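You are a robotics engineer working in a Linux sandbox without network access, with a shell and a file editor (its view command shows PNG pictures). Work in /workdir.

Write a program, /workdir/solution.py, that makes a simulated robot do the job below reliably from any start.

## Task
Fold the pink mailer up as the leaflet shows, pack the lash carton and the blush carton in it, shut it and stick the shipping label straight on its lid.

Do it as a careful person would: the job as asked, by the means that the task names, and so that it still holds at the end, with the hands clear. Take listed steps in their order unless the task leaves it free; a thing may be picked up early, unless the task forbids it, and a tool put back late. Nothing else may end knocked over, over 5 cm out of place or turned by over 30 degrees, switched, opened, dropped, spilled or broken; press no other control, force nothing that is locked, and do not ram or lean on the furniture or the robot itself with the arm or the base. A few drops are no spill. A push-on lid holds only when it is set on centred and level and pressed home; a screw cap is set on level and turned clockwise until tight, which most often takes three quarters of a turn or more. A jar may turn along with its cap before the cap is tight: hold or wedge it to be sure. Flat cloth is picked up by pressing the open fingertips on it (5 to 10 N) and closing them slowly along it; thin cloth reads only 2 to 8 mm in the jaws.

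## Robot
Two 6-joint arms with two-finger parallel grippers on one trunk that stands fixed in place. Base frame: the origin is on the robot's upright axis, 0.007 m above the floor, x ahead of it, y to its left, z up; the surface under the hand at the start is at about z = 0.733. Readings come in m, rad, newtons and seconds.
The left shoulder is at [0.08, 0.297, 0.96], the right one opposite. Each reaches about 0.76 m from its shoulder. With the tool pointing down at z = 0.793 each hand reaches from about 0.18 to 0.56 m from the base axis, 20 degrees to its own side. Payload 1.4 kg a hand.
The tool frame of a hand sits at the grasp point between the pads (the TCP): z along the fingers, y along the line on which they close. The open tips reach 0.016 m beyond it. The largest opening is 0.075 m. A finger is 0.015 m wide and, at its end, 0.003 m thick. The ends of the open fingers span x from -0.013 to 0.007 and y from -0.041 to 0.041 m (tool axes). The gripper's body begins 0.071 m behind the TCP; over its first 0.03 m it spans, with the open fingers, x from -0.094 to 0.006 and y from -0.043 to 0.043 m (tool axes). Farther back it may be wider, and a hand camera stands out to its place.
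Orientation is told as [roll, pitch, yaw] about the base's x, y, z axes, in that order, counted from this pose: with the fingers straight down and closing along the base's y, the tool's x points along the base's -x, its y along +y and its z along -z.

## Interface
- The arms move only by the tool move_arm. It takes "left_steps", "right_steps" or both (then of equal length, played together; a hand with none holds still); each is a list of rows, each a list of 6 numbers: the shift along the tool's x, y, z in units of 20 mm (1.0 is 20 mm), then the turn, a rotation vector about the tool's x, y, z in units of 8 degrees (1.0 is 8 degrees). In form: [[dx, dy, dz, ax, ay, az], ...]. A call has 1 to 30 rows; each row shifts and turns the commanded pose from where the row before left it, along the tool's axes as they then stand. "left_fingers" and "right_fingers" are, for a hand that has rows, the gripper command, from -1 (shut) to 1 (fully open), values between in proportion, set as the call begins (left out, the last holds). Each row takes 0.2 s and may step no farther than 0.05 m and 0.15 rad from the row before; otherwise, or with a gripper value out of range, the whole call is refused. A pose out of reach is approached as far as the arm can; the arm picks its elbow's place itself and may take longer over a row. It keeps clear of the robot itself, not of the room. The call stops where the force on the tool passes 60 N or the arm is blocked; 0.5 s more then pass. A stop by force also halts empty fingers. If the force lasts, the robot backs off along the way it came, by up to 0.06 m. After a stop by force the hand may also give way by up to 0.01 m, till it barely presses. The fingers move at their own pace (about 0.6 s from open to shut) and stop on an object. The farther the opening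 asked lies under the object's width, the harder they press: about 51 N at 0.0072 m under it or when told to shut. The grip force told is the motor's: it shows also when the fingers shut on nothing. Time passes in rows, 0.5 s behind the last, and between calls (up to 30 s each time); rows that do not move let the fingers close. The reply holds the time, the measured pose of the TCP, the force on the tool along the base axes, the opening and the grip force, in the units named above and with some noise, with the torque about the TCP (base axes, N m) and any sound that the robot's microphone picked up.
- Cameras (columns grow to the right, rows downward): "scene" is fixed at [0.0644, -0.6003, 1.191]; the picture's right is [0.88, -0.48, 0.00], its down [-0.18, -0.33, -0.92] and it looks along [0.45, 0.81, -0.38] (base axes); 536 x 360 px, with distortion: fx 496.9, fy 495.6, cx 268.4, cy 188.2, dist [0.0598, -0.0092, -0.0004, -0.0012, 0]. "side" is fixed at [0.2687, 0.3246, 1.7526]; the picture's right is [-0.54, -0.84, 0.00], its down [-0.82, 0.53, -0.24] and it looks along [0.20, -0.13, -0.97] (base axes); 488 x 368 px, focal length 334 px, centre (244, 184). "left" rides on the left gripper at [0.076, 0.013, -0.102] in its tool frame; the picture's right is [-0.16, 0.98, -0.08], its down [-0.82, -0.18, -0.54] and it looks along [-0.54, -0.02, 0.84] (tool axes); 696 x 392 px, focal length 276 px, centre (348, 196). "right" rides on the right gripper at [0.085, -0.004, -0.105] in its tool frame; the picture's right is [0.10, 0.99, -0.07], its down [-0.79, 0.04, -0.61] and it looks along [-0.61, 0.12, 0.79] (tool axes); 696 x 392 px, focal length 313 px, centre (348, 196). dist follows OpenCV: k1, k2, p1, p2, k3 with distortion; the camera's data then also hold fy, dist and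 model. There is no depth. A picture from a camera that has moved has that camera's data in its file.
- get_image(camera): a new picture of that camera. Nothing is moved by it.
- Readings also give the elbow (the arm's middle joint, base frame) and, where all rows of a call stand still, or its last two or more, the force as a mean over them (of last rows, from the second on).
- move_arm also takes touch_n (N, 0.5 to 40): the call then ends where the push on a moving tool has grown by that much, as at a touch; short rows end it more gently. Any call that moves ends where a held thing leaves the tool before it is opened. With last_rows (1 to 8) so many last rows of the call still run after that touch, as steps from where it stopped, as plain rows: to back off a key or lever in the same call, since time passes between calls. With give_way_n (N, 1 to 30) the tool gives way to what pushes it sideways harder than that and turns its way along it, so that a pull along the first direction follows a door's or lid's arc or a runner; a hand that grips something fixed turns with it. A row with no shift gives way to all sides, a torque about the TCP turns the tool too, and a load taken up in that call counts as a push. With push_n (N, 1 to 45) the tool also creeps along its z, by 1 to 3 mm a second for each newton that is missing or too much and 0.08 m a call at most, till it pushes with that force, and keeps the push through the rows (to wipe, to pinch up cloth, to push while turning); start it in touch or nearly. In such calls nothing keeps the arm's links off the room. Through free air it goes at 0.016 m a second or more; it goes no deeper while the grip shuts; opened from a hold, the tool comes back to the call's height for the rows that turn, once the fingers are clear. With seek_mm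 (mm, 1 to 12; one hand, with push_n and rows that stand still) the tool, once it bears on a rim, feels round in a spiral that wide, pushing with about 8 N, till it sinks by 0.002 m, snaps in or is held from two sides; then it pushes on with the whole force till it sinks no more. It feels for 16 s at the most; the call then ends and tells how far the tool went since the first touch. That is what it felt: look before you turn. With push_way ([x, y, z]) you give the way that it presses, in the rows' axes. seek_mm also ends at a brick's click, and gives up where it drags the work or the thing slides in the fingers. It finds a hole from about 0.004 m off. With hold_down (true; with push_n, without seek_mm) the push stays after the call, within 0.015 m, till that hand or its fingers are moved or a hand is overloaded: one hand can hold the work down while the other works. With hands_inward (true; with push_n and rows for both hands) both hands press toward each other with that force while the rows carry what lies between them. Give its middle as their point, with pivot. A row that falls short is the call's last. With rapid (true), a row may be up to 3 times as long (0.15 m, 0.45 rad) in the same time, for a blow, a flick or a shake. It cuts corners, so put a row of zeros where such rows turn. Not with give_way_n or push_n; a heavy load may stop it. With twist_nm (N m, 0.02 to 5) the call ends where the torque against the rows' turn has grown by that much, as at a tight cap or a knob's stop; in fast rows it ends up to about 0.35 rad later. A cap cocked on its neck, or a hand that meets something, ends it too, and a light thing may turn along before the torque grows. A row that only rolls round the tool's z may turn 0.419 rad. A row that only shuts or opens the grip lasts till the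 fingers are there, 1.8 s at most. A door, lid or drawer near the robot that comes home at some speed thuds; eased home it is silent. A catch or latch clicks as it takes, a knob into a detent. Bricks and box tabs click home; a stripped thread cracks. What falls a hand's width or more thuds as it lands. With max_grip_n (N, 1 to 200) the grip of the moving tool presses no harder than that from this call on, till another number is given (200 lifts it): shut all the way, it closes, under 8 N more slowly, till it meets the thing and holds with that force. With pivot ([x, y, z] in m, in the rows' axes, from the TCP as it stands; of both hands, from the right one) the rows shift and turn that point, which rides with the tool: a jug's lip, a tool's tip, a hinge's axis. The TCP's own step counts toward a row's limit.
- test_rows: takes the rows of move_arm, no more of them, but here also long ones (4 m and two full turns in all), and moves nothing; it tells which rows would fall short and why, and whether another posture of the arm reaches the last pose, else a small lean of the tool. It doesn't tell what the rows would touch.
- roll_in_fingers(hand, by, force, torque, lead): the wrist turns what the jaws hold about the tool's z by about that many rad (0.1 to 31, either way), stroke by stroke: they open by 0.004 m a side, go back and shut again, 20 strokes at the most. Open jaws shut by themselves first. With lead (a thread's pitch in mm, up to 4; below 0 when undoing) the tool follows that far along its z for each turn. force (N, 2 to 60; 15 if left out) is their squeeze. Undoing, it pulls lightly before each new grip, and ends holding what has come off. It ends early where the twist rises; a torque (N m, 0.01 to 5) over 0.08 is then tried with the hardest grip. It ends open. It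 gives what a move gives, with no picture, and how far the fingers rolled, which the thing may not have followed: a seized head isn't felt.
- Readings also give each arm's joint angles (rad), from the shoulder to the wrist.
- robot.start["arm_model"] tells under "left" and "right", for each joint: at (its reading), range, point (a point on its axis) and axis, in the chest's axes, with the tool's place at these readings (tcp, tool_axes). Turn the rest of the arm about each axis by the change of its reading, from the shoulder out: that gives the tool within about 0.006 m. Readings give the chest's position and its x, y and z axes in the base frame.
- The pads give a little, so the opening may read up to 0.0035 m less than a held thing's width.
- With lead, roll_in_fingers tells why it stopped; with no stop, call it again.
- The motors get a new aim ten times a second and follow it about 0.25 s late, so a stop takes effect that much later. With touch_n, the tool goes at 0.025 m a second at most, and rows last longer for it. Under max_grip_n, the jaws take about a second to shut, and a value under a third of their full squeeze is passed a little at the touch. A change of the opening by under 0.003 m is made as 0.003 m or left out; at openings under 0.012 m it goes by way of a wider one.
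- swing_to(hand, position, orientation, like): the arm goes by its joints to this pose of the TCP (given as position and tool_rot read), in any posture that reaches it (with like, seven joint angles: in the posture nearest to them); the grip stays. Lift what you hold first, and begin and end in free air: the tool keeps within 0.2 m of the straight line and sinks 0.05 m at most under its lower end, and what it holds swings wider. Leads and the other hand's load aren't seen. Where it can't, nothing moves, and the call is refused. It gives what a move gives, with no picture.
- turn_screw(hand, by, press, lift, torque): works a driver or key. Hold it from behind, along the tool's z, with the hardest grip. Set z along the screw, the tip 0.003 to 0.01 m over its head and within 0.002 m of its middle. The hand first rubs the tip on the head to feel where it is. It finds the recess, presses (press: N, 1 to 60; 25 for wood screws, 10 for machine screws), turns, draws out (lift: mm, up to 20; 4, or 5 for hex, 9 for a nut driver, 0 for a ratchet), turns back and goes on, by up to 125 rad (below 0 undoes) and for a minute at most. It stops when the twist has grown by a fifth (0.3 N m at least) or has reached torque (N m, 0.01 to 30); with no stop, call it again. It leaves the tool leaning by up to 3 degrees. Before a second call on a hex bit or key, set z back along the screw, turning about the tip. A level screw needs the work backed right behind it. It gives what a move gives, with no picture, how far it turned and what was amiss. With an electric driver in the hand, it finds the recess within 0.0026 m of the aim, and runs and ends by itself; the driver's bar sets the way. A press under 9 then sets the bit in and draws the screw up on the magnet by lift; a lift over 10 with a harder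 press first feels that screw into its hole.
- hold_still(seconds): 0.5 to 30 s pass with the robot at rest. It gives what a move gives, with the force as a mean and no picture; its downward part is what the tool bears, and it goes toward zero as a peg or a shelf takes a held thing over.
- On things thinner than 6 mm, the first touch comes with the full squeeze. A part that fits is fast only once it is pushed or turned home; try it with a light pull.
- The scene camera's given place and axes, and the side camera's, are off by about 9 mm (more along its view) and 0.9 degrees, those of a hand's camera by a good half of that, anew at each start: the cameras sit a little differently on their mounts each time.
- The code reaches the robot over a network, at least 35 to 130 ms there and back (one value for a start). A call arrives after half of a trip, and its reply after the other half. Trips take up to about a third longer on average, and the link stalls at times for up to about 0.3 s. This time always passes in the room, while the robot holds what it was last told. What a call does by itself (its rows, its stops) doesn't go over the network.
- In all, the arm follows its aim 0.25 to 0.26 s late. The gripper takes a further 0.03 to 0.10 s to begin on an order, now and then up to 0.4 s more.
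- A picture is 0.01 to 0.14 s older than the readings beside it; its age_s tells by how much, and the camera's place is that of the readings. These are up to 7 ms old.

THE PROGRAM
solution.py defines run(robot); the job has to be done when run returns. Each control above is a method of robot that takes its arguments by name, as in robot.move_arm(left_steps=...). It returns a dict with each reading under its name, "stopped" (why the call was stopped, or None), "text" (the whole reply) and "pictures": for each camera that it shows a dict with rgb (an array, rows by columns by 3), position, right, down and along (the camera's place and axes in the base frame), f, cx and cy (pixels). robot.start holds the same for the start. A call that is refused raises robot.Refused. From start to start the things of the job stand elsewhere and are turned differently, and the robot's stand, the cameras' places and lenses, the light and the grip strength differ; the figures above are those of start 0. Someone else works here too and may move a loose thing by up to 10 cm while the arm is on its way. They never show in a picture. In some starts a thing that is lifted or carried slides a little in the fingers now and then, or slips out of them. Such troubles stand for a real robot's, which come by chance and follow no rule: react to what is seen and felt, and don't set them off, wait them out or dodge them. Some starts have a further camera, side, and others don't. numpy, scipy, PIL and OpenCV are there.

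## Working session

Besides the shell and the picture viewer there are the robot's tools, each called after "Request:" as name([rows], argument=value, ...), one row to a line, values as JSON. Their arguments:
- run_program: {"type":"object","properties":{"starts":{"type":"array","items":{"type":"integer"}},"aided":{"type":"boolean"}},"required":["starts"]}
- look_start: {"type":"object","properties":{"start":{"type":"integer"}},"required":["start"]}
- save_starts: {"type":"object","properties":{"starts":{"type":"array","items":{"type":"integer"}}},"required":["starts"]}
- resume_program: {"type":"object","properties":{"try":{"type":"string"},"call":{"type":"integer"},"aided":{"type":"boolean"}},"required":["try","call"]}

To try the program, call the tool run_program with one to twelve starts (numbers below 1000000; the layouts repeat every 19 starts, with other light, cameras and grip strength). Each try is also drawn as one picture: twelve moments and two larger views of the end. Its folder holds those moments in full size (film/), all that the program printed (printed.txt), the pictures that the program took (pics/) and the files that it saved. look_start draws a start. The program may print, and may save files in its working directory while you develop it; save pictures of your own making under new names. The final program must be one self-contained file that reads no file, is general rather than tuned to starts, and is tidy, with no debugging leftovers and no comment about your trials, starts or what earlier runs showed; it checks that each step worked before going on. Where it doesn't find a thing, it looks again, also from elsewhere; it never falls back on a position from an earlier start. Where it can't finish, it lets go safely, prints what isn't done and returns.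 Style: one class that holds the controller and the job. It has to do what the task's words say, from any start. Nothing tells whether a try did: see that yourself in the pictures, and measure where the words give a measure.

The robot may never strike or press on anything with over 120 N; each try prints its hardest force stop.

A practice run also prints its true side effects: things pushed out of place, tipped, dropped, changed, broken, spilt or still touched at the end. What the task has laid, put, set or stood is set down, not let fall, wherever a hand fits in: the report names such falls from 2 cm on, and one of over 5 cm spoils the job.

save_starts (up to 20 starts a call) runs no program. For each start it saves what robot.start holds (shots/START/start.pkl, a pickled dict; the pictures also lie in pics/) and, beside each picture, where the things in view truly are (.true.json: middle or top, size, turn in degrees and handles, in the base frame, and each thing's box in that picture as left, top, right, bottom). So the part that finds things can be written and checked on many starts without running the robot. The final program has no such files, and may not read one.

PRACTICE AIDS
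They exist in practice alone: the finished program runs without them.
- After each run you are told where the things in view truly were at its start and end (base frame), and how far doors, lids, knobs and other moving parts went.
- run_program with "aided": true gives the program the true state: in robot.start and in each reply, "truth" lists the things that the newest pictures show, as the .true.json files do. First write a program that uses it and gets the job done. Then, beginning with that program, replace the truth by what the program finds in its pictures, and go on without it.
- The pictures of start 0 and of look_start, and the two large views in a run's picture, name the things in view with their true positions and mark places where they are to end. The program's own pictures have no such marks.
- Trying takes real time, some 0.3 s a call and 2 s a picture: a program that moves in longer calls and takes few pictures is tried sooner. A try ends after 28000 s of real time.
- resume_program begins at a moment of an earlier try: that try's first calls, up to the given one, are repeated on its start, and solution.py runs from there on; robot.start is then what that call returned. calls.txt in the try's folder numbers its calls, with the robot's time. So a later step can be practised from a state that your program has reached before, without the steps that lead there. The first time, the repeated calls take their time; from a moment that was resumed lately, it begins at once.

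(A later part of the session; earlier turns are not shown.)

```bash
cd /workdir
cp src/e_fold.py dev/e_fold_v2.py; cat feas.py t18.py; sed -n 1,40p opt.py
```

```text
"""dry-run stages; map reach/guard margins over box poses; footprints of low hand parts"""
from opt import *
import lib
lib.status=lib.snap=lib.relocate=lambda *a,**k:None
class Dry(MailerJob):
    def __init__(s,**angles):
        s.box=np.eye(4); s.table=0; s.angles=dict(dict(front=78,back=72),**angles); s.goal={h:s.stand_by(h) for h in SIDE}; s.P=[]; s.w={h:0 for h in SIDE}; s.robot=s
    def hold_still(s,**k): pass
    def note(s,r): pass
    def look(s,c): pass
    def tip(s,h): return s.goal[h][0]
    def opening(s,h): return 2.2
    def move(s,fingers=None,speed=0,squeeze=0,**paths):
        s.w.update(fingers or {})
        for h,p in paths.items():
            for g in p:
                if g is not s.goal[h]: s.P.append((h,g[0],np.asarray(g[1],float),s.w[h],sys._getframe(1).f_code.co_name+':%d'%sys._getframe(1).f_lineno))
                s.goal[h]=g
def rec(f,**a):
    d=Dry(**a); f(d); seen=set(); P=[]
    for p in d.P:
        k=(p[0],)+tuple((p[1][:3,3]/12).round())+tuple((p[1][:3,:3]*6).round().ravel())+tuple((p[2]/2).round())
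        if k not in seen: seen.add(k); P.append(p)
    return P
def marg(P,B):
    w=(99,)
    for h,tip,push,_,tag in P:
        T=B@tip; q,m=arm_joints(h,T@pose(-TIP)); F=arm_frames(h,q); g=q+joint_torques(F,T[:3,3],B[:3,:3]@push)*(1+GIVE)/STIFFNESS
        w=min(w,(m*100,'reach',h[0],tag),(min((g-LOW).min(),(HIGH-g).min())*100+5,'greach',h[0],tag),(body_gap(arm_frames(h,g))/2,'guard',h[0],tag))
    return w
def table(P,Xs,Ys,Ds):
    import collections; C=collections.Counter()
    print('dir X\\Y '+' '.join('%4d'%y for y in Ys))
    for d in Ds:
        for x in Xs:
            r=[marg(P,BX(x,y,d)) for y in Ys]; C.update(w[1:] for w in r if -25<w[0]<5)
            print('%3d %3d '%(d,x)+' '.join('%3.0f'%w[0]+(w[2] if w[1]!='guard' else 'G') if w[0]>-10 else '   .' for w in r))
    print(C.most_common(5))
def foot(P,zmax):
    Q=[]
    for h,tip,_,w,_ in P:
        T=tip@pose(-TIP); X=np.concatenate([carry(T,p) for f,n,p in PARTS if f==6]+[carry(T,FING[s]+[0,s*w/2,0]) for s in(-1,1)]); Q.append(X[X[:,2]<zmax,:2])
    Q=np.concatenate(Q); return Q[np.unique((Q/8).round(),axis=0,return_index=True)[1]]
from opt import *
def pt(j,phi,beta,cam,x=-45,h=26):
    return j.near('left',(x,-56.5-h,CARD/2),(np.sin(beta*DEG),np.cos(beta*DEG),0),(cam,0,0),on=folded({'front':phi})['front'])
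def ok(j,phi,beta,cam):
    T=pt(j,phi,beta,cam)[0]@pose(-TIP); q,m=arm_joints('left',T)
    return m>.08 and body_gap(arm_frames('left',q))>5
Ys=(-200,-120,-40,40,120,200)
for beta,cam in((0,-1),(15,-1),(30,-1),(0,1),(30,1)):
  print('beta',beta,'cam',cam,Ys)
  for d in(-20,0,20):
    for X in(410,450,490):
      s=''
      for Y in Ys:
        j=J(BX(X,Y,d)); g=[p for p in range(30,141,5) if ok(j,p,beta,cam)]
        s+=' %3d-%3d'%(g[0],g[-1]) if g else '    .   '
      print('%3d %3d'%(d,X),s)
"""clearance-based design of hand orientations (dev only)"""
import os; os.environ['SOL']='/workdir/lib.py'
from lib import *
import rep
from scipy.spatial import cKDTree,ConvexHull
def cloud(V,step=9):
    P=[]
    for t in ConvexHull(V).simplices:
        a,b,c=V[t]; n=int(max(np.linalg.norm(b-a),np.linalg.norm(c-a),np.linalg.norm(c-b))/step)+1
        P+=[a+(b-a)*i/n+(c-a)*k/n for i in range(n+1) for k in range(n+1-i)]
    P=np.r_[V,P]; return P[np.unique((P/step*1.2).round(),axis=0,return_index=True)[1]]
PARTS=[(f,n,cloud(V,9 if f==6 else 16)) for f in (6,3,2) for n,V in rep.ARM[f]]
FING={s:np.concatenate([cloud(V,7) for V in rep.finger(s)[:5]]) for s in(-1,1)}
NAMES=np.array(sum([[n]*len(P) for f,n,P in PARTS],[])+['finger']*(len(FING[1])+len(FING[-1])))
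TIPS=np.r_[np.zeros(sum(len(p[2]) for p in PARTS),bool),FING[-1][:,2]>-4,FING[1][:,2]>-4]
def points(h,tool,w=0):
    q,m=arm_joints(h,tool); F=arm_frames(h,q)
    return np.concatenate([carry(F[f],P) for f,n,P in PARTS]+[carry(F[6],FING[s]+[0,s*w/2,0]) for s in(-1,1)]),F,m
def J(B):
    j=MailerJob.__new__(MailerJob); j.box=B; j.table=B[2,3]; return j
def BX(x,y,d): return level_pose(x,y,740,(d-90)*DEG)
def pgap(P,frame,half):
    b=np.abs(carry(invert(frame),P))-half; d=np.linalg.norm(np.maximum(b,0),axis=1)+np.minimum(b.max(1),0); i=d.argmin(); return d[i],i
RECT={n:(np.min(c[3],0),np.max(c[3],0)) for n,c in PANELS.items()}
def margins(B,spots,angles,touch=None,widths=None,blocks=()):
    """dict name -> margin (mm-ish).  touch: hand -> panels that the whole finger may touch"""
    M={}; P={}; G={}; fr=folded(angles)
    for h,(tip,push) in spots.items():
        w=(widths or {}).get(h,0); P[h],F,m=points(h,tip@pose(-TIP),w); H=h[0]; M[H+' reach']=m/DEG*2
        q=arm_joints(h,F[6])[0]; Jm=joint_torques(F,tip[:3,3],np.eye(3)); g=q+Jm@push*(1+GIVE)/STIFFNESS
        G[h],FG,mg=points(h,arm_frames(h,g)[6],w); M[H+' greach']=min((g-LOW).min(),(HIGH-g).min(),mg)/DEG*2+6; M[H+' body']=min(body_gap(F),body_gap(FG))*.6
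        if push.any(): M[H+' stiff']=np.linalg.eigvalsh(Jm.T@(Jm/STIFFNESS[:,None]))[0]*25
        Q,N=P[h][~TIPS],NAMES[~TIPS]; i=Q[:,2].argmin(); M[f'{H} {N[i]}>table']=Q[i,2]-B[2,3]+(8 if N[i]=='finger' else 0)
        low=Q[:,2]<B[2,3]+260; Q,N=Q[low],N[low]
        for n,(lo,hi) in RECT.items():
            if abs(fr[n][2,2]-1)<1e-6 and abs(fr[n][2,3])<1: continue
            k=N!='finger' if n in (touch or {}).get(h,()) else slice(None)
            d,i=pgap(Q[k],B@fr[n]@pose((*(lo+hi)/2,1.35)),np.array((*(hi-lo)/2,1.35))); M[f'{H} {N[k][i]}>{n}']=d
        for name,f,half in blocks: d,i=pgap(Q,f,half); M[f'{H} {N[i]}>{name}']=d
    if len(P)==2:
```

```bash
cd /workdir && python3 - <<'E'
s=open('rep.py').read()
s=s.replace("s*231.5,y*19","s*232.4,y*19")
s=s.replace("""        s.play(.5); return s.reply()
    def hold""","""        s.play(.5); return s.reply(s.sound())
    def sound(s):
        a=dict(zip(s.names,s.d.qpos[s.q]/D)); now={h for h in S.SIDE if a[h+' top']>79 and a[h+' top']+a[h+' inner']>176}; new=now-getattr(s,'home',now); s.home=now
        return 'heard: click, click' if new else ''
    def hold""")
open('rep.py','w').write(s)
E
cat > t19.py <<'E'
from opt import *
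def pt(j,phi,dip,y=185):
    return j.near('left',(-74,y,CARD/2),(np.cos(dip*DEG),-np.sin(dip*DEG),0),(0,-1,0),on=folded({'back':phi})['back'])
def ok(j,phi,dip):
    T=pt(j,phi,dip)[0]@pose(-TIP); q,m=arm_joints('left',T)
    return m>.08 and body_gap(arm_frames('left',q))>5
Ys=(-80,0,80,160,220)
for dip in(15,25,38):
  print('dip',dip,Ys)
  for d in(-15,0,15):
    for X in(410,450):
      s=''
      for Y in Ys:
        j=J(BX(X,Y,d)); g=[p for p in range(20,151,5) if ok(j,p,dip)]
        s+=' %3d-%3d'%(g[0],g[-1]) if g else '    .   '
      print('%3d %3d'%(d,X),s)
E
./build.sh dev/none.py; python3 t19.py
```

```text
dip 15 (-80, 0, 80, 160, 220)
-15 410   85-150  90-110    .       .       .   
-15 450   90-150 100-100    .       .       .   
  0 410   55-135  60-135  75-150    .       .   
  0 450   65-140  70-140  85-150    .       .   
 15 410   20-125  30-125  45-130  70-145    .   
 15 450   25-130  35-130  55-130  70-145    .   
dip 25 (-80, 0, 80, 160, 220)
-15 410   85-150  85-150    .       .       .   
-15 450   95-150  95-150    .       .       .   
  0 410   65-140  70-140  75-145    .       .   
  0 450   75-145  75-145  80-150    .       .   
 15 410   40-135  45-130  55-130  70-135  80-105
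 15 450   50-140  55-135  60-135  70-140  85-150
dip 38 (-80, 0, 80, 160, 220)
-15 410   90-150  85-150  90-150    .       .   
-15 450   95-150  95-150  95-150    .       .   
  0 410   75-145  75-140  75-140  85-150    .   
  0 450   80-150  80-145  80-145  90-150    .   
 15 410   55-145  55-140  60-130  70-130  75-135
 15 450   65-150  65-145  65-140  75-140  80-145
```

```bash
cd /workdir && cat > t20.py <<'E'
from opt import *
im=np.full((4*300,5*330,3),255,np.uint8)
for n in range(19):
    T=rep.layout(n); o=np.array([165+330*(n%5),290+300*(n//5)]); px=lambda p:np.int32(o-np.asarray(p)[...,1::-1]*.25)
    for k,t in T.items():
        if 'size' not in t or 'inside' in k: continue
        F=level_pose(*np.array(t['centre'])*1e3,t['yaw']*DEG); a=np.array(t['size'])*500
        P=carry(F,np.c_[OUTLINE,0*OUTLINE[:,0]]) if k=='pink mailer' else carry(F,[(x*a[0],y*a[1],0) for x,y in((1,1),(1,-1),(-1,-1),(-1,1))])
        cv2.polylines(im,[px(P)],1,(180,100,255) if 'pink' in k else (0,120,255) if k in('lash carton','blush carton') else (0,0,0),1)
    for s in(-1,1): cv2.circle(im,tuple(px((60,300*s))),3,(255,0,0),-1)
    for x in (200,400,600): cv2.line(im,tuple(px((x,600))),tuple(px((x,-600))),(220,220,220))
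    for y in (-200,0,200): cv2.line(im,tuple(px((100,y))),tuple(px((900,y))),(220,220,220))
    cv2.putText(im,str(n),tuple(px((1050,600))),0,.6,(0,0,0))
cv2.imwrite('v/a.png',im)
E
python3 t20.py
```

```text
(no output)
```

View /workdir/v/a.png

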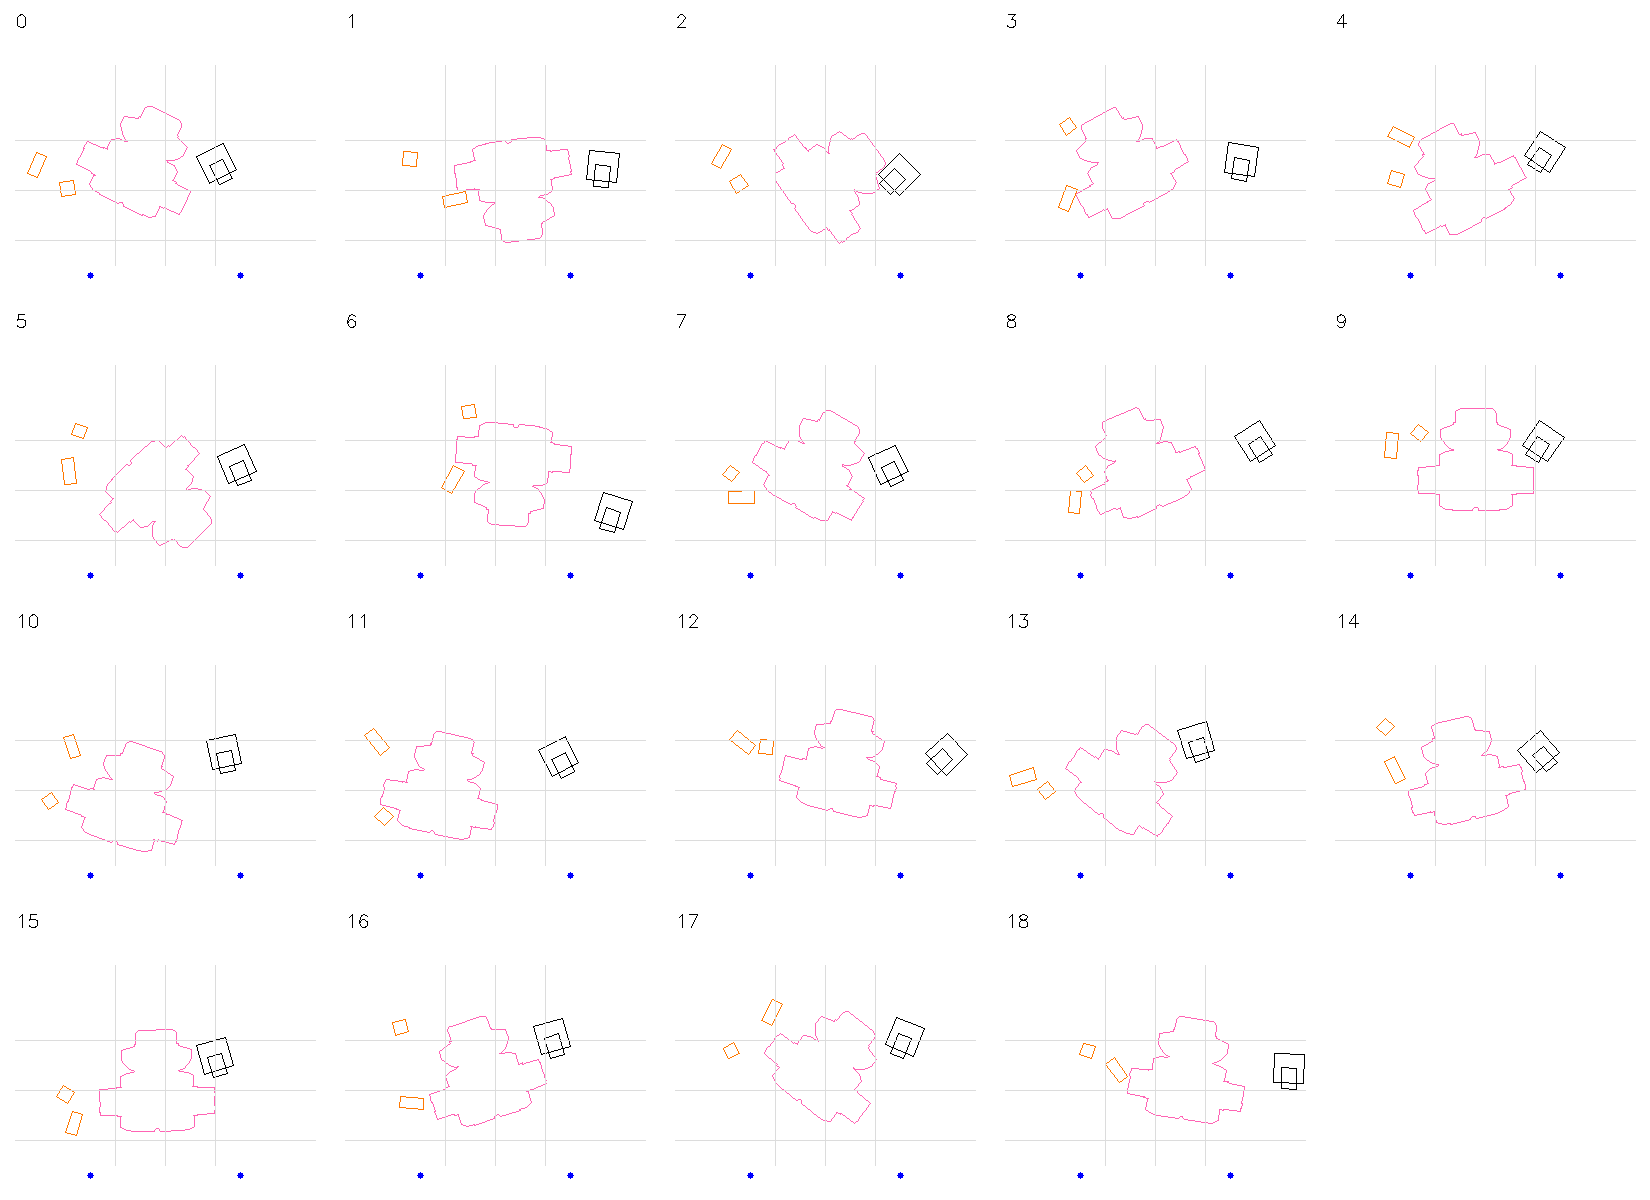

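```bash
cd /workdir && wc -l src/* dev/*.py rep.py
```

```text
   289 src/a_head.py
   131 src/b_core.py
   147 src/c_calib.py
   208 src/e_fold.py
    58 dev/base0.py
     6 dev/chain.py
    84 dev/devlib.py
    15 dev/e1.py
    25 dev/e10.py
    30 dev/e11.py
    19 dev/e12.py
     6 dev/e13.py
    12 dev/e14.py
    21 dev/e15.py
     9 dev/e16.py
    20 dev/e2.py
    37 dev/e3.py
    29 dev/e4.py
    27 dev/e5.py
    17 dev/e6.py
    23 dev/e7.py
    27 dev/e8.py
    19 dev/e9.py
   201 dev/e_fold_old.py
   208 dev/e_fold_v2.py
    29 dev/kin.py
     1 dev/none.py
    57 dev/vis0.py
   157 rep.py
  1912 total
```

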